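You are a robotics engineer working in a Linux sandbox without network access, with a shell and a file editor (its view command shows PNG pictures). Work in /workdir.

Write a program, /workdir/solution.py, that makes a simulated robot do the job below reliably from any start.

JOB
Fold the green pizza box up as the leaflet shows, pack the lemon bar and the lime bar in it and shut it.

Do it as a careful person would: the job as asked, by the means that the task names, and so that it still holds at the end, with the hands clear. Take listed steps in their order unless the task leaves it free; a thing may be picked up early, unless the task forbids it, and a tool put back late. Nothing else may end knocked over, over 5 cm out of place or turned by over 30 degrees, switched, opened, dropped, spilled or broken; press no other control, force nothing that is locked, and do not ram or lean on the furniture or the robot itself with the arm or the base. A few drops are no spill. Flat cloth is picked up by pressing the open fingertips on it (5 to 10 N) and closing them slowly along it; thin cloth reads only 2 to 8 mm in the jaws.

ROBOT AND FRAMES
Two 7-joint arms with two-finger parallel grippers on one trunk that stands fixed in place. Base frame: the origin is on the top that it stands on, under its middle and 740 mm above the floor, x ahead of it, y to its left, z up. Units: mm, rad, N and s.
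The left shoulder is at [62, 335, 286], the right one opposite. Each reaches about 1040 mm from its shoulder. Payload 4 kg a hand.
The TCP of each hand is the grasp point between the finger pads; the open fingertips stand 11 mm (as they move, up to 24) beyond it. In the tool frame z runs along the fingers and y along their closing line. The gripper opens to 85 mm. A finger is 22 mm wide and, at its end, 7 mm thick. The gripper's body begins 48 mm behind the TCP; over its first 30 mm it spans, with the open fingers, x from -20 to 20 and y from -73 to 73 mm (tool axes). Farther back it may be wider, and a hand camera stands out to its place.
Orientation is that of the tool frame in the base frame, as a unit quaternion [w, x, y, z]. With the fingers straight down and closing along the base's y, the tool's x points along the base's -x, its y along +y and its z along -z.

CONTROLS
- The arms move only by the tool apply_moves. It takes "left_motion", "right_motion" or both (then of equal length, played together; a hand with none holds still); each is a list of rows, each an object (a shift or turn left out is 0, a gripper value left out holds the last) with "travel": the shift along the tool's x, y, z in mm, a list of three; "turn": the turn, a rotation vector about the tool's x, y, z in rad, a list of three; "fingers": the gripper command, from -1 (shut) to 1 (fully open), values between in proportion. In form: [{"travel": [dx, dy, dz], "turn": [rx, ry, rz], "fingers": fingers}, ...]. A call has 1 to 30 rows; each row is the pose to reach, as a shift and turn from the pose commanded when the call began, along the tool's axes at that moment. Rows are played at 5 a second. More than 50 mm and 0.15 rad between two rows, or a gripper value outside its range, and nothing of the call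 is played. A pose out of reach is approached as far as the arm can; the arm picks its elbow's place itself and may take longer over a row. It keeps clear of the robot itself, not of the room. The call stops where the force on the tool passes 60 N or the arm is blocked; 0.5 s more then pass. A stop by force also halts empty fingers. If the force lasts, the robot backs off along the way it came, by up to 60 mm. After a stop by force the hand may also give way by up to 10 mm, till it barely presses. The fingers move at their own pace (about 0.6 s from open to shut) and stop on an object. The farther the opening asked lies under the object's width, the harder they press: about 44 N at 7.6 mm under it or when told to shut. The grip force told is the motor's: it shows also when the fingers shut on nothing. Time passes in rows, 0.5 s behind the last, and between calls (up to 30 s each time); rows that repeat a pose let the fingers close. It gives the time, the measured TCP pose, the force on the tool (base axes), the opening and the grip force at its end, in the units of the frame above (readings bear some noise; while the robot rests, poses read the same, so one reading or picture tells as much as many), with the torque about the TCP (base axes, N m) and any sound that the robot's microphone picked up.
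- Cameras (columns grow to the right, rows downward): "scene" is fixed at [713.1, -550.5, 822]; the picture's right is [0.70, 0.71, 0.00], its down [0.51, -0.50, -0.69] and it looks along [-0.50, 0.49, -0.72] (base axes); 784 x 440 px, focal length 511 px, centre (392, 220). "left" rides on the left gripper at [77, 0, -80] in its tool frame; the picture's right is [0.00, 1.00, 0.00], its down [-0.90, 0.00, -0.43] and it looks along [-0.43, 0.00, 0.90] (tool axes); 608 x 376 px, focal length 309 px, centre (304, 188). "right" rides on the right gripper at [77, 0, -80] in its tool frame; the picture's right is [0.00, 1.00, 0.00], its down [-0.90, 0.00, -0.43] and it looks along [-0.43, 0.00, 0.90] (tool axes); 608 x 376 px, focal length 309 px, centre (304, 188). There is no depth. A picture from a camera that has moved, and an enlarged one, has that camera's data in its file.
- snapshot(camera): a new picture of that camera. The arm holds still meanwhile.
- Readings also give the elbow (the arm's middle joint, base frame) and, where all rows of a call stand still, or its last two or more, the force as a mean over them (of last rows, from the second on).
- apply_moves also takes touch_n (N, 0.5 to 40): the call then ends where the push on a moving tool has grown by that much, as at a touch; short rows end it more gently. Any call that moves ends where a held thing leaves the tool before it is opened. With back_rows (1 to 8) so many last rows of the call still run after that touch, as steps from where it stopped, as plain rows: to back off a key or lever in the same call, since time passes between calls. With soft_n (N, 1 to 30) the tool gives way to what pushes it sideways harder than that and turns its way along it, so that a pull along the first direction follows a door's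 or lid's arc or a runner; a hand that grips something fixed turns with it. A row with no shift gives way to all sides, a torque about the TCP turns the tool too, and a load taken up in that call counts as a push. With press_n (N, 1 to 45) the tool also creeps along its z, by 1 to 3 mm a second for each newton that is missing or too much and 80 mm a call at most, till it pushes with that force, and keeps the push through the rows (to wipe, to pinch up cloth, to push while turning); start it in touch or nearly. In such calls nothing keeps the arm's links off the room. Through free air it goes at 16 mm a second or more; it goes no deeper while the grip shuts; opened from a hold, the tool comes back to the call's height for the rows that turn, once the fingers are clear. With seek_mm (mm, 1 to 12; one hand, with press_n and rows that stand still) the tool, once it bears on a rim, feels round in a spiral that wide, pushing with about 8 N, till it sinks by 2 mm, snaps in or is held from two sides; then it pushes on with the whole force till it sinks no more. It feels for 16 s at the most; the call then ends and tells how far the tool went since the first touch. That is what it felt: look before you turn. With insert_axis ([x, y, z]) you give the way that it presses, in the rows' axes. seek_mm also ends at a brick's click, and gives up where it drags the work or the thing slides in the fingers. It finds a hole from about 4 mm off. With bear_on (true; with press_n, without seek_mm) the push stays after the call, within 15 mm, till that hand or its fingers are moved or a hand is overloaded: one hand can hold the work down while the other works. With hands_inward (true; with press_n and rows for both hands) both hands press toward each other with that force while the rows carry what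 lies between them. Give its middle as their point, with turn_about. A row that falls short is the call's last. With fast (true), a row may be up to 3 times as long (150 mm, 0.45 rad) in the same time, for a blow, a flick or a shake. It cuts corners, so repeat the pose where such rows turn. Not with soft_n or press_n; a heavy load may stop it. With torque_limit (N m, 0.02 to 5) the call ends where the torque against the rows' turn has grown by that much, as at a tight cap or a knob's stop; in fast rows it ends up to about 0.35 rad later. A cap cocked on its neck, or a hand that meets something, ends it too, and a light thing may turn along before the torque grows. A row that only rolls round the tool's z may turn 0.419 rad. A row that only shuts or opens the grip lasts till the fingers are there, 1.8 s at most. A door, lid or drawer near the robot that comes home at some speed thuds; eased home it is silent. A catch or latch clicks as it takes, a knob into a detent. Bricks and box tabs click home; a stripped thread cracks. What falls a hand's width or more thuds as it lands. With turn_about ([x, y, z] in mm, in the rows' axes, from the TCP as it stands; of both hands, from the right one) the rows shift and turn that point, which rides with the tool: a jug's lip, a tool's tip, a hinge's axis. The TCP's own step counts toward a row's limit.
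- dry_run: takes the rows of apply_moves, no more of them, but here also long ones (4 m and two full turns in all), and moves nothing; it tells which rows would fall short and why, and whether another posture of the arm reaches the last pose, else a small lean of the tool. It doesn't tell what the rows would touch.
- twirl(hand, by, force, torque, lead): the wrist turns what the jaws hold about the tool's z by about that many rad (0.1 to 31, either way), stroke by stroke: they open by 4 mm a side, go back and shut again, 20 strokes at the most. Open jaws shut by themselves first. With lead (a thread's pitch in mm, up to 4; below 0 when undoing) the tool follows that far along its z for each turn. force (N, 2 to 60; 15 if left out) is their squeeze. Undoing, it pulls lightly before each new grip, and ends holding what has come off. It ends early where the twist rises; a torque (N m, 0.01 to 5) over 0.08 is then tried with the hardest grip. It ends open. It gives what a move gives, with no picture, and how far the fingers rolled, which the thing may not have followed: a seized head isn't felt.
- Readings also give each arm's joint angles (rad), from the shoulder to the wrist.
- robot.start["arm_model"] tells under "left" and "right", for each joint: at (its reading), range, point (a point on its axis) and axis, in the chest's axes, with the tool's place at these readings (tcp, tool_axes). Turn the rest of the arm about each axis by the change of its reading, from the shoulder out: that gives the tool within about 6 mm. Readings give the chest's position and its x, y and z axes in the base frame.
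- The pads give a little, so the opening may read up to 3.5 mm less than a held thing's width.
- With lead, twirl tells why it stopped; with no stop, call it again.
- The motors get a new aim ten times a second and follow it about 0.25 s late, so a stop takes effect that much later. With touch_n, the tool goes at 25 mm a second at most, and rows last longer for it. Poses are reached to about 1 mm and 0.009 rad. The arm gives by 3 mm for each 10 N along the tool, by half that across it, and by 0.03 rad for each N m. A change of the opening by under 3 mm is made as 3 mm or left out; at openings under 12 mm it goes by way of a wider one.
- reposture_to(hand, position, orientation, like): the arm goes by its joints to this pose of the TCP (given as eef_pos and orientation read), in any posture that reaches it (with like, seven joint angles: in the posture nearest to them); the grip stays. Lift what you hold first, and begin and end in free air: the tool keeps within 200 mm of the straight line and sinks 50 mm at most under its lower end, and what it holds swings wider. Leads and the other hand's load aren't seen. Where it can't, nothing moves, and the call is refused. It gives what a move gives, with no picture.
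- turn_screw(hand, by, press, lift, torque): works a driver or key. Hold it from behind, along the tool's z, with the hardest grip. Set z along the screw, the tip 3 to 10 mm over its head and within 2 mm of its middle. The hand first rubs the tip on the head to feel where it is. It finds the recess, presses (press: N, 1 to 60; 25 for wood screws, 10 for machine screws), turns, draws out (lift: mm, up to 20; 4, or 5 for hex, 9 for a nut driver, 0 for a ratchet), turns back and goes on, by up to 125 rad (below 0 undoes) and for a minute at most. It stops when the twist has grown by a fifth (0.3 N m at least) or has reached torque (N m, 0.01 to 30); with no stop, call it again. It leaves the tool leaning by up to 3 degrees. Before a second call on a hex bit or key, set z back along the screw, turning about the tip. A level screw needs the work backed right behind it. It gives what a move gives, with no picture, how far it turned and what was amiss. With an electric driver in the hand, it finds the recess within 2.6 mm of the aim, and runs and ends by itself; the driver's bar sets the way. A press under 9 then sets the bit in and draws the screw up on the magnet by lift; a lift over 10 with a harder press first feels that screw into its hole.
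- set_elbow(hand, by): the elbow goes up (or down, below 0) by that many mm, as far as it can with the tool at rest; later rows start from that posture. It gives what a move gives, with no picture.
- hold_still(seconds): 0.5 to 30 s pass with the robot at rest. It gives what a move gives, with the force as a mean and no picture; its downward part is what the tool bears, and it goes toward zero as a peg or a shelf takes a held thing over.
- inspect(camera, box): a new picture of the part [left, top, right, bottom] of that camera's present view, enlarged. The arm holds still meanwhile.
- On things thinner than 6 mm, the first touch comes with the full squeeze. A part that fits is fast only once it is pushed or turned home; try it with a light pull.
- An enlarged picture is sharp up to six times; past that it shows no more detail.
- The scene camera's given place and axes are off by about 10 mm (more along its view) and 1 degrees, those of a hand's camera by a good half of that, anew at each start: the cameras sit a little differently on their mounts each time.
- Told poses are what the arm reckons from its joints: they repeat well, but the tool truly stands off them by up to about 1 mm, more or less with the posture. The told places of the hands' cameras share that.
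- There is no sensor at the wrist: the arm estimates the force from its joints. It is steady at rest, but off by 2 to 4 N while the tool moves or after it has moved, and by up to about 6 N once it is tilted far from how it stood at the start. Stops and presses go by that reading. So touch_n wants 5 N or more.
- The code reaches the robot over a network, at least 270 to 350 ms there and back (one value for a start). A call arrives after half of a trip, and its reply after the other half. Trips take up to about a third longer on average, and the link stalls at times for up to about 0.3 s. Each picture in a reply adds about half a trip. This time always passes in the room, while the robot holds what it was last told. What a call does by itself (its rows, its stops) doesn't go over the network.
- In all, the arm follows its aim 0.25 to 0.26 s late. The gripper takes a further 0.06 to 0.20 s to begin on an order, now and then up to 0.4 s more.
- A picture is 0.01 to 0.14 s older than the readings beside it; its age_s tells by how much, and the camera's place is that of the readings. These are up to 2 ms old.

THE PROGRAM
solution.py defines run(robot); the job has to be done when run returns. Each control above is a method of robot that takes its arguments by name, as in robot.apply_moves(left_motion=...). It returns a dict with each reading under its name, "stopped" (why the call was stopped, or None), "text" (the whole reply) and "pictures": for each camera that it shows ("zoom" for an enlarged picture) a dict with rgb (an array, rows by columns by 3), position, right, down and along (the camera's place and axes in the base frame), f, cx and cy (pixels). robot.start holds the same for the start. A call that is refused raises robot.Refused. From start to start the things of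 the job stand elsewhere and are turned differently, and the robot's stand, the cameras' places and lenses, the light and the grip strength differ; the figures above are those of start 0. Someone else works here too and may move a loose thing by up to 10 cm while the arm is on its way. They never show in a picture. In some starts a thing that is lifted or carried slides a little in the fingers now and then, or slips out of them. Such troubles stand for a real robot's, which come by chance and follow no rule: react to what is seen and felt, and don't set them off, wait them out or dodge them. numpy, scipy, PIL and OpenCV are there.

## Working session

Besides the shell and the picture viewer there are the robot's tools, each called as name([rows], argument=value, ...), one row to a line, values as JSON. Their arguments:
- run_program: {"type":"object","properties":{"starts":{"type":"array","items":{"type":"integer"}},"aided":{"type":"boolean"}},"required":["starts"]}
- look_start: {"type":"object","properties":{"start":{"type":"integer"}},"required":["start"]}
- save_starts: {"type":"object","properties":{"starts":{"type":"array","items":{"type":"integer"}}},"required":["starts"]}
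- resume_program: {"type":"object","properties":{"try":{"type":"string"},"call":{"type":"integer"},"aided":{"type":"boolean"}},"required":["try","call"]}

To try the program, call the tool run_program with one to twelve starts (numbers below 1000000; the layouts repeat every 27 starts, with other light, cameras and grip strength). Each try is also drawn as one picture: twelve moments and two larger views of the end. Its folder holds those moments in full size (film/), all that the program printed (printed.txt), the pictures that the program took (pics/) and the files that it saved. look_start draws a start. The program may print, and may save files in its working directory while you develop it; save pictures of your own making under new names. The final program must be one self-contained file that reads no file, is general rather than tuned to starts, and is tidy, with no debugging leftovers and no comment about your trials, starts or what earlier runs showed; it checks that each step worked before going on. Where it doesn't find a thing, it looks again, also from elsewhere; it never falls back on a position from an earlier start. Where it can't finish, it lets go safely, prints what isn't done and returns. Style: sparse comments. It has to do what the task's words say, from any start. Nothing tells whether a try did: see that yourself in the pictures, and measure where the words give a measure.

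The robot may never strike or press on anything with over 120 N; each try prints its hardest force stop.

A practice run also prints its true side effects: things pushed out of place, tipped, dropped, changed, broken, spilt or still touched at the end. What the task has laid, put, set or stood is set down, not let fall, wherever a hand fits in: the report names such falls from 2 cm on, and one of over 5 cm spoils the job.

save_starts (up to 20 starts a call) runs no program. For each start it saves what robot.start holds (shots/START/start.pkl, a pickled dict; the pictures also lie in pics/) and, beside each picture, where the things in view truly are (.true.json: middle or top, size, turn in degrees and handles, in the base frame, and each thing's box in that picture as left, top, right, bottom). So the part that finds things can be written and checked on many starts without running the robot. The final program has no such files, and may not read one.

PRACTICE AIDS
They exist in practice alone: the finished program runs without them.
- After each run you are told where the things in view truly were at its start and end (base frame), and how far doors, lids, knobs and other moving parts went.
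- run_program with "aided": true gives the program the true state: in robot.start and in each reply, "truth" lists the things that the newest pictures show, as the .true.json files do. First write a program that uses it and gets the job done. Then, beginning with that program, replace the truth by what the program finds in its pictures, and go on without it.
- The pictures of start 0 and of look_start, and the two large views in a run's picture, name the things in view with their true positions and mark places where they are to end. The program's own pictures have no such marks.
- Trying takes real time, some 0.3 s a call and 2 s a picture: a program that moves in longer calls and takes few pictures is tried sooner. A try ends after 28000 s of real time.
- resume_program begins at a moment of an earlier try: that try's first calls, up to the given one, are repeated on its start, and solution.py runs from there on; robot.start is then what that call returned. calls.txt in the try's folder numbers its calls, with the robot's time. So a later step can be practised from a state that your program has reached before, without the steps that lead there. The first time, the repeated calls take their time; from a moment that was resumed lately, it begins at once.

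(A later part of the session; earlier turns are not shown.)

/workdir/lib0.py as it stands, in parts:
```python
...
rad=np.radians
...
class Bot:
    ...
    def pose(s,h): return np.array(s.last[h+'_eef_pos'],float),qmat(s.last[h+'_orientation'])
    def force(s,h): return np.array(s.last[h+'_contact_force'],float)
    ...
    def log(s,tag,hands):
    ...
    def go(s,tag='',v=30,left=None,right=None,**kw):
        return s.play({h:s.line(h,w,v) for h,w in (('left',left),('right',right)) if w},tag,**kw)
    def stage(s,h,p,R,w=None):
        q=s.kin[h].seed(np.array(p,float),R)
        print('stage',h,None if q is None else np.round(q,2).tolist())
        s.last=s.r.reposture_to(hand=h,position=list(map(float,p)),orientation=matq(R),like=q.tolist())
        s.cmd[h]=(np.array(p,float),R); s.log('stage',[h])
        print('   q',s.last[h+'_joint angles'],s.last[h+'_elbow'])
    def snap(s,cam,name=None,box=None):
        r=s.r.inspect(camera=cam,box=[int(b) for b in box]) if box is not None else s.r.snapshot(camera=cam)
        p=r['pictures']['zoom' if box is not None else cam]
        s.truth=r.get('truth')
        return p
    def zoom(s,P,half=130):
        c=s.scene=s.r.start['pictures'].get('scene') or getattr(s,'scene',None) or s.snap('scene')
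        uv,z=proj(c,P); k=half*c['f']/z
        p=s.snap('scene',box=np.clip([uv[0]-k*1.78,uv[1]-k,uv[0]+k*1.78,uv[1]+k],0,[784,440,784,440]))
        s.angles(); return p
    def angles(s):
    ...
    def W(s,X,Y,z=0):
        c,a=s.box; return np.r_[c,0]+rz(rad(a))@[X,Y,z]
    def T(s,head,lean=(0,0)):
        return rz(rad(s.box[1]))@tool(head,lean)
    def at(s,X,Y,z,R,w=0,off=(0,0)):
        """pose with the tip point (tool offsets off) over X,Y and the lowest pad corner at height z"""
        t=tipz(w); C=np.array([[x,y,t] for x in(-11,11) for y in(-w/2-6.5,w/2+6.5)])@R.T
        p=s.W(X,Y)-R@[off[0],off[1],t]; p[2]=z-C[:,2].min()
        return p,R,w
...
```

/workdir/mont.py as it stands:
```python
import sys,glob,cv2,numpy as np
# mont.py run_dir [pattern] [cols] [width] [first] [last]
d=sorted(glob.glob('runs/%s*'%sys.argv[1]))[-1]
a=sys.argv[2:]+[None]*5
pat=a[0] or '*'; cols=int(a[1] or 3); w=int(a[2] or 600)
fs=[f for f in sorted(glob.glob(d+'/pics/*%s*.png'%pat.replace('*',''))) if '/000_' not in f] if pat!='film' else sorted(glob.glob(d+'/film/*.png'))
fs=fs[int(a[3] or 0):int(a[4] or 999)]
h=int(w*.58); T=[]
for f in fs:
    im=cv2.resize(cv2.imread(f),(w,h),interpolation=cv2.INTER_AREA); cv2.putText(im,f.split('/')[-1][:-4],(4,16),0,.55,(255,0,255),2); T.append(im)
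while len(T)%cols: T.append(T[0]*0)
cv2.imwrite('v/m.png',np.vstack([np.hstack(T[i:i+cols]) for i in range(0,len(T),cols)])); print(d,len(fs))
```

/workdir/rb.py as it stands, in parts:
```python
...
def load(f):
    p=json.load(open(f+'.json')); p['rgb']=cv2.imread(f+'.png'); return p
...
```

```bash
cd /workdir
cat >> lib0.py <<'EOF'
def edge_path(P,L,top=45,d=9,tip=-1.5):
    """P(u,z): pose with the pushing edge u outside the hinge at height z"""
    way=[P(L+6,10),P(L+6,tip),P(L-d,tip),P(L-d,tip)]
    for a in range(10,top+1,9):
        a=rad(a); r=L-d*(1-.35*a)
        way.append(P(r*np.cos(a),r*np.sin(a)+tip+.5))
    return way+[P(L+3,L*np.sin(a)-3),P(L+3,4)]
def fold_path(P,r,a0,a1,step=12):
    n=int(np.ceil((a1-a0)/step))
    return [P(r*np.cos(a)+1.5*np.sin(a),max(4,1.5+r*np.sin(a)-1.5*np.cos(a))) for a in rad(np.linspace(a0,a1,n+1))]
EOF
cat > e5.py <<'EOF'
def run(robot):
    b=Bot(robot); b.box=(np.array([205,-71]),-175.3)
    H=b.T(180)
    b.go('off',left=[b.at(-130,-25,80,b.T(180,(0,-12)))],right=[b.at(0,30,10,H)])
    b.go('open',right=[b.at(0,0,10,H,85),(None,),(None,)])
    b.go('press',v=4,right=[b.at(0,0,-5,H,85)])
    b.box=(np.array([255,-60]),-180); H=b.T(180)
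    b.go('drag',v=8,right=[b.at(0,0,-5,H,85)])
    b.box=b.tbox
    F=b.T(180,(0,0)); H=b.T(180,(-5,-15))
    P=lambda u,z:b.at(76.5+u,45,z,F,0,(11,0))
    b.go('swap',right=[b.at(0,0,40,b.T(180),85),b.at(80,45,40,F,0),P(57,10)],left=[(None,)]*3+[b.at(-20,-45,80,H),b.at(-20,-45,8,H)])
    b.go('hold',v=4,left=[b.at(-20,-45,-7,H)])
    b.go('lift',v=6,right=edge_path(P,51))
    b.go('fold',v=10,right=fold_path(P,38,10,140))
    back=[P(-10,45),P(40,40)]
    b.go('back',v=20,right=back)
    b.go('fold',v=10,right=fold_path(P,38,70,140)); b.last=robot.hold_still(seconds=10); b.log('',['right'])
    b.go('back',v=20,right=back)
    b.go('fold',v=10,right=fold_path(P,40,70,165))
    b.zoom(b.W(0,0,30))
    b.go('back',v=20,right=back)
    b.go('up',right=[P(40,70)])
EOF
cat lib0.py e5.py > solution.py; tail -4 runs/012*/calls.txt
```

```text
29 67.0 s apply_moves
30 67.3 s snapshot
31 67.9 s inspect
32 72.0 s hold_still
```

```bash
cd /workdir; echo ------; cat lib0.py; echo ------; cat e5.py; ls; ls runs
```

```text
------
import numpy as np, cv2, time
from scipy.spatial.transform import Rotation as Rot
from PIL import Image
np.set_printoptions(precision=1,suppress=True,linewidth=200)
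HANDS=('left','right')
rad=np.radians
def unit(v):
    v=np.asarray(v,float); return v/np.linalg.norm(v)
def rv(v): return Rot.from_rotvec(v).as_matrix()
def rz(a): return rv([0,0,a])
def qmat(q): return Rot.from_quat([q[1],q[2],q[3],q[0]]).as_matrix()
def matq(R):
    q=Rot.from_matrix(R).as_quat(); return [float(q[3]),*map(float,q[:3])]
def logR(R): return Rot.from_matrix(R).as_rotvec()
def tipz(w):
    y=37-(85-w)/2
    return 11+np.sqrt(57.5**2-y*y)-44
def tool(xdir,lean=(0,0)):
    """fingers down, tool x at heading xdir (deg); wrist leaning toward the vector lean (its length in deg)"""
    a=rad(xdir); x=np.array([np.cos(a),np.sin(a),0]); z=np.array([0,0,-1.])
    R=np.stack([x,np.cross(z,x),z],1)
    return rv(rad(np.array([-lean[1],lean[0],0.])))@R
class Kin:
    def __init__(s,start,h):
        m=1 if h=='left' else -1
        s.at=np.zeros(7); s.lim=np.array([3.054,2.199,3.054,2.53,3.054,2.042,3.054])[:,None]*[-1,1]; s.lim[3,0]=.035
        s.pt=np.array([[60.1,y*m,z] for y,z in ((330,157.6),(335.4,285.9),(341.8,496.3),(335.4,706.7),(329,915.1),(328.8,1021),(328.7,1188.5))])
        s.ax=np.array([[0,0,-m],[0,1,0],[0,0,m],[0,1,0],[0,0,m],[0,1,0],[0,0,m]],float)
        s.tcp=np.array([60.1,328.7*m,1330.5]); s.R=np.diag([-1.,-1,1])
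    def fk(s,q):
        R=np.eye(3); t=np.zeros(3); P=[];A=[]
        rs=Rot.from_rotvec(s.ax*(q-s.at)[:,None]).as_matrix()
        for i in range(7):
            P.append(R@s.pt[i]+t); A.append(R@s.ax[i])
            t=t+R@(s.pt[i]-rs[i]@s.pt[i]); R=R@rs[i]
        return R@s.tcp+t,R@s.R,np.array(P),np.array(A)
    def ik(s,p,R,q,n=60,margin=.05):
        q=np.array(q,float)
        for _ in range(n):
            pp,RR,P,A=s.fk(q)
            e=np.r_[(p-pp)/300,logR(R@RR.T)]
            if np.abs(e).max()<1e-3: return q,True
            J=np.vstack([np.cross(A,pp-P).T/300,A.T])
            dq=J.T@np.linalg.solve(J@J.T+.003*np.eye(6),e)
            dq*=min(1,.3/np.abs(dq).max())
            q=np.clip(q+dq,s.lim[:,0]+margin,s.lim[:,1]-margin)
        return q,False
    def seed(s,p,R,swivel=0):
        """elbow-up posture for a pose"""
        best=None
        W=p-310*R[:,2]; S=s.pt[1]; az=np.arctan2(W[1]-S[1],W[0]-S[0])
        _,_,P,A=s.fk(s.at)
        sg=np.sign(s.ax[0][2])
        for sgn in (1,-1):
            for q7 in (-2,0,2):
                q,ok=s.ik(p,R,[sgn*az+swivel,.6,0,2.2,0,.4,q7],100)
                if ok:
                    E=s.fk(q)[2][3]; c=-E[2]+20*np.abs(q[[2,4]]).sum()
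                    if best is None or c<best[0]: best=c,q
        return None if best is None else best[1]
class Short(Exception): pass
class Bot:
    def __init__(s,robot):
        s.r=robot; s.last=robot.start; s.cmd={}; s.grip={}
        for h in HANDS:
            s.cmd[h]=s.pose(h); s.grip[h]=min(85,s.last[h+'_gripper_width'])
        s.kin={h:Kin(robot.start,h) for h in HANDS}; s.n=0; s.verbose=True; s.seen={}; s.truth=robot.start.get('truth'); s.angles()
    def pose(s,h): return np.array(s.last[h+'_eef_pos'],float),qmat(s.last[h+'_orientation'])
    def force(s,h): return np.array(s.last[h+'_contact_force'],float)
    def rows(s,h,path):
        p0,R0=s.cmd[h]
        return [dict(travel=(R0.T@(p-p0)).tolist(),turn=logR(R0.T@R).tolist(),fingers=float(np.clip(w/42.5-1,-1,1))) for p,R,w in path]
    def play(s,paths,tag='',**kw):
        n=max(len(v) for v in paths.values())
        paths={h:v+[v[-1]]*(n-len(v)) for h,v in paths.items()}
        for i in range(0,n,30):
            part={h:v[i:i+30] for h,v in paths.items()}
            s.last=s.r.apply_moves(**{h+'_motion':s.rows(h,v) for h,v in part.items()},**kw)
            for h,v in part.items():
                s.cmd[h]=v[-1][:2]; s.grip[h]=v[-1][2]
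            s.log(tag,part)
            if s.last['stopped'] or kw or 'out of reach' in s.last['text']:
                for h in part: s.cmd[h]=s.pose(h)
            if 'out of reach' in s.last['text']:
                print({h:(s.last[h+'_joint angles'],s.last[h+'_elbow']) for h in HANDS}); raise Short()
            if s.last['stopped']: return False
        return True
    def log(s,tag,hands):
        if not s.verbose: return
        t=f"[{s.last['time']:.0f}] {tag}"
        for h in HANDS:
            p,R=s.pose(h)
            t+=f" |{h[0].upper()}"+(f" {p} e{p-s.cmd[h][0]} a{np.linalg.norm(logR(R.T@s.cmd[h][1])):.3f} w{s.last[h+'_gripper_width']:.1f}" if h in hands else '')+f" F{s.force(h)}"
        if s.last['stopped']: t+=' STOP '+str(s.last['stopped'])[:130]
        extra=[l for l in s.last['text'].split('\n') if not l.startswith(('time','left_','right_','chest','pictures','left joints','right joints','stopped in'))]
        print(t,*extra)
        s.truth=s.last.get('truth'); s.angles()
    def line(s,h,way,v=30,om=.14):
        p0,R0=s.cmd[h]; w0=s.grip[h]; out=[]
        for it in way:
            p,R,w=(list(it)+[None,None])[:3]
            p=p0 if p is None else np.array(p,float); R=R0 if R is None else R; w=w0 if w is None else w
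            d=logR(R0.T@R)
            n=max(1,int(np.ceil(max(np.linalg.norm(p-p0)/v,np.linalg.norm(d)/om)-1e-6)))
            out+=[(p0+(p-p0)*k/n,R0@rv(d*k/n),w) for k in range(1,n+1)]
            p0,R0,w0=p,R,w
        return out
    def go(s,tag='',v=30,left=None,right=None,**kw):
        return s.play({h:s.line(h,w,v) for h,w in (('left',left),('right',right)) if w},tag,**kw)
    def stage(s,h,p,R,w=None):
        q=s.kin[h].seed(np.array(p,float),R)
        print('stage',h,None if q is None else np.round(q,2).tolist())
        s.last=s.r.reposture_to(hand=h,position=list(map(float,p)),orientation=matq(R),like=q.tolist())
        s.cmd[h]=(np.array(p,float),R); s.log('stage',[h])
        print('   q',s.last[h+'_joint angles'],s.last[h+'_elbow'])
    def snap(s,cam,name=None,box=None):
        r=s.r.inspect(camera=cam,box=[int(b) for b in box]) if box is not None else s.r.snapshot(camera=cam)
        p=r['pictures']['zoom' if box is not None else cam]
        s.truth=r.get('truth')
        return p
    def zoom(s,P,half=130):
        c=s.scene=s.r.start['pictures'].get('scene') or getattr(s,'scene',None) or s.snap('scene')
        uv,z=proj(c,P); k=half*c['f']/z
        p=s.snap('scene',box=np.clip([uv[0]-k*1.78,uv[1]-k,uv[0]+k*1.78,uv[1]+k],0,[784,440,784,440]))
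        s.angles(); return p
    def angles(s):
        if not s.truth: return
        out=[]
        for t in s.truth:
            n=t['name']
            if 'inside' in n or not ('green pizza' in n or n.endswith(' bar')): continue
            k=''.join(w[0] for w in n[16:].split()).upper() if 'now' in t else n[-9:]
            v=f"{t['now']+0.01:.0f}" if 'now' in t else f"{[int(x) for x in t['centre']]}y{t['yaw']:.0f}"+(f"t{t['tilt']}" if t.get('tilt') else '')
            if n=='green pizza box': s.tbox=(np.array(t['centre'][:2]),t['yaw'])
            if s.seen.get(k,'0')!=v: out.append(k+'='+v)
            s.seen[k]=v
        if out: print('      T:',' '.join(out))
    def W(s,X,Y,z=0):
        c,a=s.box; return np.r_[c,0]+rz(rad(a))@[X,Y,z]
    def T(s,head,lean=(0,0)):
        return rz(rad(s.box[1]))@tool(head,lean)
    def at(s,X,Y,z,R,w=0,off=(0,0)):
        """pose with the tip point (tool offsets off) over X,Y and the lowest pad corner at height z"""
        t=tipz(w); C=np.array([[x,y,t] for x in(-11,11) for y in(-w/2-6.5,w/2+6.5)])@R.T
        p=s.W(X,Y)-R@[off[0],off[1],t]; p[2]=z-C[:,2].min()
        return p,R,w
def proj(p,P):
    d=np.asarray(P,float)-np.array(p['position'])
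    z=d@np.array(p['along'])
    return np.stack([p['cx']+p['f']*(d@np.array(p['right']))/z,p['cy']+p['f']*(d@np.array(p['down']))/z],-1),z

def campose(C,xdir):
    """tool pose with the camera at C looking straight down"""
    R=tool(xdir)@rv([0,np.arctan2(.4329,.9014),0])
    return np.array(C,float)-R@[77,0,-80],R
def edge_path(P,L,top=45,d=9,tip=-1.5):
    """P(u,z): pose with the pushing edge u outside the hinge at height z"""
    way=[P(L+6,10),P(L+6,tip),P(L-d,tip),P(L-d,tip)]
    for a in range(10,top+1,9):
        a=rad(a); r=L-d*(1-.35*a)
        way.append(P(r*np.cos(a),r*np.sin(a)+tip+.5))
    return way+[P(L+3,L*np.sin(a)-3),P(L+3,4)]
def fold_path(P,r,a0,a1,step=12):
    n=int(np.ceil((a1-a0)/step))
    return [P(r*np.cos(a)+1.5*np.sin(a),max(4,1.5+r*np.sin(a)-1.5*np.cos(a))) for a in rad(np.linspace(a0,a1,n+1))]
------
def run(robot):
    b=Bot(robot); b.box=(np.array([205,-71]),-175.3)
    H=b.T(180)
    b.go('off',left=[b.at(-130,-25,80,b.T(180,(0,-12)))],right=[b.at(0,30,10,H)])
    b.go('open',right=[b.at(0,0,10,H,85),(None,),(None,)])
    b.go('press',v=4,right=[b.at(0,0,-5,H,85)])
    b.box=(np.array([255,-60]),-180); H=b.T(180)
    b.go('drag',v=8,right=[b.at(0,0,-5,H,85)])
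    b.box=b.tbox
    F=b.T(180,(0,0)); H=b.T(180,(-5,-15))
    P=lambda u,z:b.at(76.5+u,45,z,F,0,(11,0))
    b.go('swap',right=[b.at(0,0,40,b.T(180),85),b.at(80,45,40,F,0),P(57,10)],left=[(None,)]*3+[b.at(-20,-45,80,H),b.at(-20,-45,8,H)])
    b.go('hold',v=4,left=[b.at(-20,-45,-7,H)])
    b.go('lift',v=6,right=edge_path(P,51))
    b.go('fold',v=10,right=fold_path(P,38,10,140))
    back=[P(-10,45),P(40,40)]
    b.go('back',v=20,right=back)
    b.go('fold',v=10,right=fold_path(P,38,70,140)); b.last=robot.hold_still(seconds=10); b.log('',['right'])
    b.go('back',v=20,right=back)
    b.go('fold',v=10,right=fold_path(P,40,70,165))
    b.zoom(b.W(0,0,30))
    b.go('back',v=20,right=back)
    b.go('up',right=[P(40,70)])
e1.py
e2.py
e3.py
e4.py
e5.py
lib0.py
mont.py
pics
rb.py
rect.py
runs
shots
solution.py
start0
v
002_start1
004_start7
005_start0
006_start0
007_start0
008_start0
009_start0
010_start0
011_start0
012_start0
```

View /workdir/start0/pics/000_scene.png

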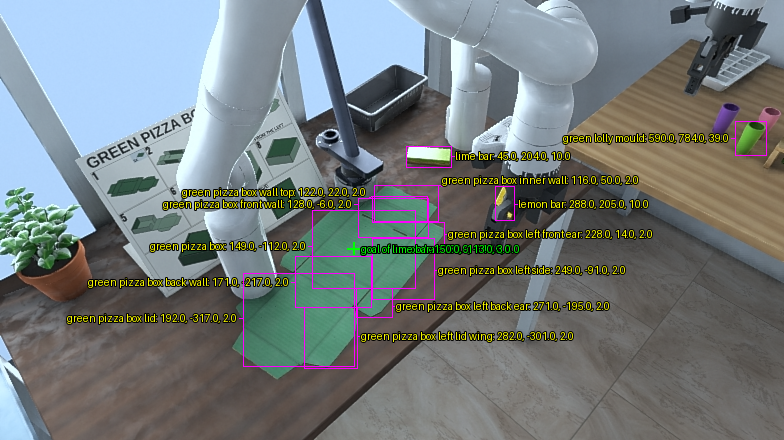

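resume_program(try="012_start0", call=31, aided=true)

```text
start 0: the program crashed; ended at 81 s after 5 calls; force stops 1, the hardest at 60 N; side effects: none; picture: runs/013_start0/film.png
truly, at the start (base frame, mm): green pizza box middle [149.0, -112.0, 2.0], turned -168.0 degrees; lemon bar middle [288.0, 205.0, 10.0], turned -160.0 degrees; green pizza box inside top [150.0, -113.0, 3.0], turned -168.0 degrees; lime bar middle [45.0, 204.0, 10.0], turned -53.0 degrees; green pizza box left side middle [249.0, -91.0, 2.0], turned to -0.0 degrees (shut 90.0, open 0.0); green pizza box left back ear middle [271.0, -195.0, 2.0], turned to 0.0 degrees (shut 90.0, open 0.0); green pizza box left front ear middle [228.0, 14.0, 2.0], turned to -0.0 degrees (shut 90.0, open 0.0); green pizza box left lid wing middle [282.0, -301.0, 2.0], turned to 0.0 degrees (shut 90.0, open 0.0); green pizza box back wall middle [171.0, -217.0, 2.0], turned to -0.0 degrees (shut 90.0, open 0.0); green pizza box front wall middle [128.0, -6.0, 2.0], turned to -0.0 degrees (shut 90.0, open 0.0); green pizza box wall top middle [122.0, 22.0, 2.0], turned to -0.0 degrees (shut 90.0, open 0.0); green pizza box inner wall middle [116.0, 50.0, 2.0], turned to 0.0 degrees (shut 90.0, open 0.0); green pizza box lid middle [192.0, -317.0, 2.0], turned to 0.0 degrees (shut 90.0, open 0.0); green lolly mould middle [590.0, 784.0, 39.0], turned 0.0 degrees
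truly, at the end (base frame, mm): green pizza box middle [212.0, -70.0, 2.0], turned -176.0 degrees; lemon bar middle [288.0, 205.0, 10.0], turned -160.0 degrees; green pizza box inside top [213.0, -71.0, 3.0], turned -176.0 degrees; green pizza box right side middle [110.0, -77.0, 2.0], turned to 0.6 degrees (shut 90.0, open 0.0); green pizza box right back ear middle [118.0, -184.0, 2.0], turned to 0.7 degrees (shut 90.0, open 0.0); green pizza box left side middle [295.0, -64.0, 27.0], turned to 76.7 degrees (shut 90.0, open 0.0); green pizza box left front ear middle [288.0, 44.0, 26.0], turned to -2.5 degrees (shut 90.0, open 0.0); green pizza box front wall middle [205.0, 37.0, 2.0], turned to 0.5 degrees (shut 90.0, open 0.0); green pizza box back wall middle [220.0, -177.0, 2.0], turned to 0.1 degrees (shut 90.0, open 0.0); green pizza box wall top middle [202.0, 66.0, 2.0], turned to -0.0 degrees (shut 90.0, open 0.0); green pizza box inner wall middle [200.0, 95.0, 2.0], turned to -0.0 degrees (shut 90.0, open 0.0); green pizza box right front ear middle [103.0, 30.0, 2.0], turned to 0.6 degrees (shut 90.0, open 0.0); green pizza box right lid wing middle [136.0, -288.0, 2.0], turned to 0.1 degrees (shut 90.0, open 0.0); green pizza box left back ear middle [304.0, -170.0, 26.0], turned to -2.5 degrees (shut 90.0, open 0.0); green pizza box lid middle [228.0, -278.0, 2.0], turned to -0.2 degrees (shut 90.0, open 0.0); green pizza box left lid wing middle [319.0, -275.0, 2.0], turned to 0.0 degrees (shut 90.0, open 0.0)
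truly, parts that move: green pizza box left side turns from 90 (shut) to 0 (open) degrees: -0 at the start, -0 to 142 on the way, 76.7 at the end; green pizza box left back ear turns from 90 (shut) to 0 (open) degrees: 0 at the start, -14.2 to 0.1 on the way, -2.5 at the end; green pizza box left front ear turns from 90 (shut) to 0 (open) degrees: -0 at the start, -14.2 to -0 on the way, -2.5 at the end; green pizza box left lid wing turns from 90 (shut) to 0 (open) degrees: 0 at the start, 0 to 0 on the way, 0 at the end; green pizza box back wall turns from 90 (shut) to 0 (open) degrees: -0 at the start, -0 to 0.2 on the way, 0.1 at the end; green pizza box front wall turns from 90 (shut) to 0 (open) degrees: -0 at the start, -0 to 0.5 on the way, 0.5 at the end; green pizza box wall top turns from 90 (shut) to 0 (open) degrees: -0 at the start, -0 to -0 on the way, -0 at the end; green pizza box inner wall turns from 90 (shut) to 0 (open) degrees: 0 at the start, 0 to 0 on the way, -0 at the end
      T: pizza box=[205, -71, 1]y-175 lemon bar=[288, 205, 10]y-160 lime bar=[45, 204, 10]y-53 LS=77 LFE=-2 LBE=-2 L=-0
[69] off |L [331.2 -30.3 105.8] e[-0.9  0.1  0.7] a0.004 w0.0 F[-1.6 -0.5  0.2] |R [ 207.8 -100.5   26.7] e[ 0.3  0.4 -7.5] a0.009 w0.0 F[-1.9  0.7  8.2]
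      T: pizza box=[205, -71, 2]y-175 L=0
[71] open |L F[-1.4 -0.6  0.4] |R [206.3 -71.8  11.8] e[ 1.3 -0.8 -9.2] a0.017 w86.4 F[ 0.  -1.9  3.8]
      T: pizza box=[206, -72, 2]y-175
[73] press |L F[-1.3 -0.7  0.7] |R [206.1 -72.4  10. ] e[ 1.1 -1.4  4. ] a0.013 w87.9 F[-2.2 -7.4 40.6]
      T: pizza box=[206, -72, 1]y-175 L=-0
[74] drag |L F[-1.4 -0.5  0.5] |R [207.2 -71.9  11.7] e[-47.8 -11.9   5.7] a0.069 w86.4 F[-0.2 -0.4  5.5] STOP stopped in row 3 (right hand): the force on the tool passed its limit at 60 N (the readings are from after the stop); the commande stops so far: 1, the hardest at 60 N
      T: pizza box=[212, -70, 2]y-176 RS=1 FW=1 RBE=1 RFE=1
[81] swap |L [230.1 -17.4 105.8] e[-0.4 -0.1 71.9] a0.006 w0.0 F[ 0.7 -0.9  0.3] |R [ 124.7 -119.8   57.6] e[53.7  5.2 23.4] a0.002 w0.0 F[ 0.9 -0.2  0.4] right hand out of reach, approached as far as the arm can: row 7 (row 7: joint 4 at its end (1 is at the shoulder); short by 11.0 mm and 0.0 rad) stops so far: 1, the hardest at 60 N
{'left': ([0.883, 0.405, -0.082, 2.199, -0.466, 0.393, -0.607], [169.0, 206.0, 672.8]), 'right': ([0.401, 1.049, -1.499, 2.531, 1.304, 1.112, -2.777], [396.9, -198.9, 501.2])}
Traceback (most recent call last):
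  File "solution.py", line 177, in run
    b.go('swap',right=[b.at(0,0,40,b.T(180),85),b.at(80,45,40,F,0),P(57,10)],left=[(None,)]*3+[b.at(-20,-45,80,H),b.at(-20,-45,8,H)])
    ~~~~^^^^^^^^^^^^^^^^^^^^^^^^^^^^^^^^^^^^^^^^^^^^^^^^^^^^^^^^^^^^^^^^^^^^^^^^^^^^^^^^^^^^^^^^^^^^^^^^^^^^^^^^^^^^^^^^^^^^^^^^^^^^^
  File "solution.py", line 109, in go
    return s.play({h:s.line(h,w,v) for h,w in (('left',left),('right',right)) if w},tag,**kw)
           ~~~~~~^^^^^^^^^^^^^^^^^^^^^^^^^^^^^^^^^^^^^^^^^^^^^^^^^^^^^^^^^^^^^^^^^^^^^^^^^^^^
  File "solution.py", line 85, in play
    print({h:(s.last[h+'_joint angles'],s.last[h+'_elbow']) for h in HANDS}); raise Short()
                                                                              ^^^^^^^^^^^^^
<run_path>.Short
```

```bash
cd /workdir; python3 - <<'E'
import json,glob
for n in range(27):
    T={}
    for f in glob.glob(f'shots/{n}/pics/*.true.json'):
        d=json.load(open(f))
        for t in (d if isinstance(d,list) else d.get('things',d.get('truth',[]))): T[t['name']]=t
    s=f'{n:2d} '
    for k in ('green pizza box','lemon bar','lime bar'):
        t=T.get(k)
        s+=(f"{[int(x) for x in t['centre'][:2]]} y{t['yaw']:.0f}  " if t else ' -- ').ljust(22)
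    print(s)
E
cat runs/012_start0/calls.txt | cut -c1-150 | tail -22; nproc
```

```text
 0 [149, -112] y-168     [288, 205] y-160      [45, 204] y-53        
 1 [100, -145] y-178     [177, 213] y21        [53, 192] y7          
 2 [166, 53] y-17        [26, -195] y34        [173, -292] y-170     
 3 [202, -124] y-158     [236, 179] y-165      [-1, 116] y-96        
 4 [160, -157] y-169     [208, 263] y161       [152, 138] y-118      
 5 [50, 179] y5          [18, -181] y175       [272, -172] y82       
 6 [189, -163] y-167     [156, 161] y-44       [27, 184] y-128       
 7 [101, -161] y-172     [104, 98] y91         [70, 198] y117        
 8 [216, -129] y-177     [168, 221] y142       [8, 149] y-79         
 9 [155, -154] y168      [247, 161] y-146      [40, 167] y72         
10 [206, -179] y-163     [149, 112] y-126      [20, 144] y136        
11 [174, -176] y171      [134, 115] y98        [159, 227] y-47       
12 [188, -116] y-167     [226, 226] y-40       [115, 125] y-11       
13 [237, -127] y-176     [230, 144] y155       [69, 211] y21         
14 [182, -98] y-151      [169, 279] y-168      [235, 110] y-108      
15 [217, 118] y17        [22, -172] y-178      [317, -205] y129      
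16 [48, 151] y2          [58, -177] y4         [263, -208] y-58      
17 [187, 111] y-3        [45, -147] y51        [212, -126] y83       
18 [167, 1] y12          [-5, -216] y-19       [181, -254] y-12      
19 [161, 138] y-3        [216, -281] y22       [42, -147] y68        
20 [87, -158] y-171      [287, 126] y-17       [170, 142] y-85       
21 [222, 272] y170       [161, 528] y-73       [30, 652] y30         
22 [215, -148] y-174     [206, 187] y-61       [199, 90] y93         
23 [179, 78] y36         [-1, -163] y154       [140, -189] y177      
24 [232, -163] y179      [255, 114] y42        [124, 127] y-9        
25 [148, -166] y-165     [259, 112] y108       [202, 260] y86        
26 [203, -123] y179      [242, 140] y-119      [19, 144] y160        
11 33.6 s apply_moves
12 35.4 s apply_moves
13 35.8 s snapshot
14 36.4 s inspect
15 37.9 s apply_moves
16 39.7 s apply_moves
17 41.6 s apply_moves
18 43.1 s apply_moves
19 45.8 s apply_moves
20 47.7 s apply_moves
21 49.2 s apply_moves
22 51.6 s apply_moves
23 53.1 s apply_moves
24 55.8 s apply_moves
25 57.5 s apply_moves
26 60.4 s apply_moves
27 62.0 s apply_moves
28 65.1 s apply_moves
29 67.0 s apply_moves
30 67.3 s snapshot
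31 67.9 s inspect
32 72.0 s hold_still
2
```

```bash
cd /workdir
cat > e6.py <<'E'
def side(b,s,hand,Y,lean,top=140):
    F=b.T(180,(0,lean))
    P=lambda u,z:b.at(s*(76.5+u),Y,z,F,0,(11*s,0))
    b.go('over',**{hand:[P(57,70),P(57,10)]})
    b.go('lift',v=6,**{hand:edge_path(P,51)})
    b.go('fold',v=10,**{hand:fold_path(P,38,10,top)})
    b.go('back',v=20,**{hand:[P(-10,45),P(20,45),P(20,75)]})
    return P
def run(robot):
    b=Bot(robot); b.box=b.tbox
    H=b.T(90,(-22,10))
    p,R,w=b.at(25,50,120,H); b.stage('right',p,R)
    p,R,w=b.at(-130,-50,120,b.T(180,(0,-10))); b.stage('left',p,R)
    b.go('down',right=[b.at(25,50,8,H)],left=[(None,None,0)])
    b.go('hold',v=4,right=[b.at(25,50,-7,H)])
    P=side(b,-1,'left',-50,-10)
    b.go('fold',v=10,left=[P(20,45)]+fold_path(P,38,70,140)); b.last=robot.hold_still(seconds=10); b.log('',['left'])
    b.go('back',v=20,left=[P(-10,45),P(20,45)])
    b.go('fold',v=10,left=fold_path(P,40,70,168))
    b.zoom(b.W(0,0,30))
    b.go('back',v=20,left=[P(-10,45),P(20,45),P(20,90)])
    b.go('rel',right=[b.at(25,50,20,H)])
E
cat lib0.py e6.py > solution.py
```

```text
(no output)
```

run_program(starts=[24], aided=true)

```text
start 24: the program ran to its end; ended at 62 s after 15 calls; force stops 0; side effects: none; picture: runs/014_start24/film.png
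truly, at the start (base frame, mm): green pizza box middle [232.0, -163.0, 2.0], turned 179.0 degrees; lemon bar middle [255.0, 114.0, 10.0], turned 42.0 degrees; green pizza box inside top [232.0, -165.0, 3.0], turned 179.0 degrees; lime bar middle [124.0, 127.0, 10.0], turned -9.0 degrees; green pizza box left back ear middle [333.0, -271.0, 2.0], turned to 0.0 degrees (shut 90.0, open 0.0); green pizza box left lid wing middle [321.0, -377.0, 2.0], turned to 0.0 degrees (shut 90.0, open 0.0); green pizza box left side middle [334.0, -164.0, 2.0], turned to -0.0 degrees (shut 90.0, open 0.0); green pizza box left front ear middle [335.0, -57.0, 2.0], turned to -0.0 degrees (shut 90.0, open 0.0); green pizza box back wall middle [231.0, -270.0, 2.0], turned to -0.0 degrees (shut 90.0, open 0.0); green pizza box lid middle [230.0, -372.0, 2.0], turned to 0.0 degrees (shut 90.0, open 0.0); green pizza box inner wall middle [234.0, 2.0, 2.0], turned to 0.0 degrees (shut 90.0, open 0.0); green pizza box wall top middle [234.0, -27.0, 2.0], turned to -0.0 degrees (shut 90.0, open 0.0); green pizza box front wall middle [233.0, -56.0, 2.0], turned to -0.0 degrees (shut 90.0, open 0.0); green pizza box lid flap middle [229.0, -470.0, 2.0], turned to 0.0 degrees (shut 90.0, open 0.0)
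truly, at the end (base frame, mm): green pizza box middle [229.0, -163.0, 2.0], turned -179.0 degrees; lemon bar middle [255.0, 114.0, 10.0], turned 42.0 degrees; green pizza box inside top [229.0, -165.0, 3.0], turned -179.0 degrees; lime bar middle [124.0, 127.0, 10.0], turned -9.0 degrees; green pizza box back wall middle [230.0, -270.0, 2.0], turned to 0.1 degrees (shut 90.0, open 0.0); green pizza box right back ear middle [128.0, -271.0, 2.0], turned to 0.1 degrees (shut 90.0, open 0.0); green pizza box right side middle [127.0, -164.0, 2.0], turned to 0.1 degrees (shut 90.0, open 0.0); green pizza box left side middle [331.0, -162.0, 2.0], turned to 0.1 degrees (shut 90.0, open 0.0); green pizza box left front ear middle [330.0, -54.0, 2.0], turned to -0.0 degrees (shut 90.0, open 0.0); green pizza box left back ear middle [332.0, -269.0, 2.0], turned to 0.1 degrees (shut 90.0, open 0.0); green pizza box lid middle [231.0, -372.0, 2.0], turned to -0.2 degrees (shut 90.0, open 0.0); green pizza box front wall middle [228.0, -56.0, 2.0], turned to 0.0 degrees (shut 90.0, open 0.0); green pizza box wall top middle [228.0, -27.0, 2.0], turned to -0.0 degrees (shut 90.0, open 0.0); green pizza box right lid wing middle [140.0, -376.0, 2.0], turned to 0.0 degrees (shut 90.0, open 0.0); green pizza box right front ear middle [126.0, -56.0, 2.0], turned to -0.0 degrees (shut 90.0, open 0.0); green pizza box inner wall middle [227.0, 2.0, 2.0], turned to -0.0 degrees (shut 90.0, open 0.0)
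truly, parts that move: green pizza box left back ear turns from 90 (shut) to 0 (open) degrees: 0 at the start, 0 to 0.1 on the way, 0.1 at the end; green pizza box left lid wing turns from 90 (shut) to 0 (open) degrees: 0 at the start, 0 to 0 on the way, -0 at the end; green pizza box left side turns from 90 (shut) to 0 (open) degrees: -0 at the start, -0 to 0.1 on the way, 0.1 at the end; green pizza box left front ear turns from 90 (shut) to 0 (open) degrees: -0 at the start, -0 to -0 on the way, -0 at the end; green pizza box back wall turns from 90 (shut) to 0 (open) degrees: -0 at the start, -0 to 0.2 on the way, 0.1 at the end; green pizza box lid turns from 90 (shut) to 0 (open) degrees: 0 at the start, -0.2 to 0 on the way, -0.2 at the end; green pizza box inner wall turns from 90 (shut) to 0 (open) degrees: 0 at the start, 0 to 0 on the way, -0 at the end; green pizza box wall top turns from 90 (shut) to 0 (open) degrees: -0 at the start, -0 to -0 on the way, -0 at the end
      T: pizza box=[232, -163, 2]y179 lemon bar=[255, 114, 10]y42 lime bar=[124, 127, 10]y-9
stage right [-0.08, 0.28, -0.35, 2.31, -0.23, 0.91, -1.69]
[13] stage |L F[-0.1  0.   0. ] |R [ 215.4 -217.   146.6] e[ 0.3 -0.2  0.2] a0.002 w85.2 F[ 0.4 -1.2 -0.4]
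   q [-0.075, 0.276, -0.339, 2.307, -0.23, 0.911, -1.682] [171.1, -344.2, 691.1]
stage left [0.77, 0.61, -0.21, 1.59, 0.02, 0.81, -0.93]
[23] stage |L [ 362.8 -110.4  144.7] e[-0.1  0.7 -0.3] a0.008 w85.2 F[-0.1  1.2  0.6] |R F[ 0.6 -1.2 -0.4]
   q [0.782, 0.609, -0.195, 1.595, 0.014, 0.803, -0.925] [233.9, 165.0, 632.0]
[26] down |L [ 362.9 -110.8  145. ] e[-0.   0.3  0. ] a0.003 w0.0 F[-0.3  0.9  2.2] |R [ 214.9 -217.    34.5] e[-0.2 -0.2  0.1] a0.002 w0.0 F[ 1.9 -0.7 -0.6]
[27] hold |L F[-0.3  1.   2.1] |R [ 215.4 -216.7   26.3] e[0.3 0.1 6.9] a0.003 w0.0 F[ 4.   0.  21.3]
      T: L=-0
[29] over |L [ 378.  -111.4   35.7] e[ 0.6 -0.1  0.7] a0.005 w0.0 F[-0.1  0.7  1. ] |R F[ 3.9  0.  21.5]
[34] lift |L [ 374.7 -110.9   28.7] e[ 0.3  0.4 -0.3] a0.003 w0.0 F[ 0.3  0.3 -0.1] |R F[ 1.9 -1.2 21.1]
      T: pizza box=[229, -163, 2]y-179
[38] fold |L [ 292.3 -109.6   51.7] e[ 0.   0.2 -0.4] a0.003 w0.0 F[-0.1 -0.3  0.6] |R F[ 1.9 -1.1 21.1]
[40] back |L [ 339.9 -110.7  100.8] e[-0.5 -0.   0.8] a0.005 w0.0 F[0.5 0.4 1.6] |R F[ 1.9 -1.2 21.1]
[43] fold |L [ 292.2 -109.9   51.9] e[-0.1 -0.1 -0.2] a0.003 w0.0 F[-0.2  0.1  2.1] |R F[ 2.  -1.1 21.1]
[54]  |L [ 292.5 -109.9   52.2] e[ 0.2 -0.1  0.1] a0.003 w0.0 F[-0.2  0.1  2. ] |R F[ 1.9 -1.2 21.1]
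[55] back |L [ 341.1 -111.    70. ] e[ 0.7 -0.3  0. ] a0.006 w0.0 F[-0.3  1.5  1.8] |R F[ 2.  -1.3 20.9]
[58] fold |L [ 281.1 -109.8   36. ] e[-0.5 -0.2 -0.3] a0.003 w0.0 F[0.1 0.4 0.7] |R F[ 2.  -1.2 20.9]
[61] back |L [ 340.  -110.5  114.7] e[-0.4  0.2 -0.3] a0.005 w0.0 F[0.1 0.2 0.9] |R F[ 2.1 -1.2 21.1]
[62] rel |L F[0.2 0.1 1.1] |R [ 214.4 -217.1   46.3] e[-0.7 -0.3 -0.1] a0.003 w0.0 F[ 2.1 -1.3 -0.7]
```

```bash
cd /workdir; head -8 runs/014_start24/calls.txt
cat > e7.py <<'E'
def ang(b,name):
    for t in b.last.get('truth') or []:
        if t['name']=='green pizza box '+name: return t['now']
def run(robot):
    b=Bot(robot); b.snap('scene'); b.angles(); b.box=b.tbox
    H=b.T(90,(-22,10))
    b.go('down',right=[b.at(25,50,8,H)],left=[(None,None,0)])
    b.go('hold',v=4,right=[b.at(25,50,-14,H)])
    b.verbose=False
    h='left'
    def rep(tag):
        b.truth=b.last['truth']; b.angles()
        print('  ',tag,'e',b.pose(h)[0]-b.cmd[h][0],'z %.1f'%b.pose(h)[0][2],'F',b.force(h),'ang',ang(b,'left side'))
    for head,lean,off,tip,d in ((180,(0,0),(-11,0),-1.5,9),(180,(0,-10),(-11,0),-1.5,9),(180,(0,-10),(-11,0),-3.5,9),(180,(0,0),(-11,0),-3,14)):
        b.box=b.tbox
        print(head,lean,tip,d)
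        F=b.T(head,lean)
        P=lambda u,z:b.at(-(76.5+u),-50,z,F,0,off)
        b.go(left=[P(57,15)]); rep('over')
        b.go(v=6,left=[P(57,tip)]); rep('down')
        b.go(v=6,left=[P(51-d,tip)]); rep('push')
        for z in (2,5,9):
            b.go(v=6,left=[P(51-d,z)]); rep('rise%d'%z)
        b.last=robot.hold_still(seconds=2); rep('wait')
        b.go(v=6,left=[P(57,9)]); rep('off')
E
cat lib0.py e7.py > solution.py
```

```text
1 12.7 s reposture_to
2 23.4 s reposture_to
3 25.5 s apply_moves
4 27.2 s apply_moves
5 28.8 s apply_moves
6 34.3 s apply_moves
7 37.7 s apply_moves
8 39.7 s apply_moves
```

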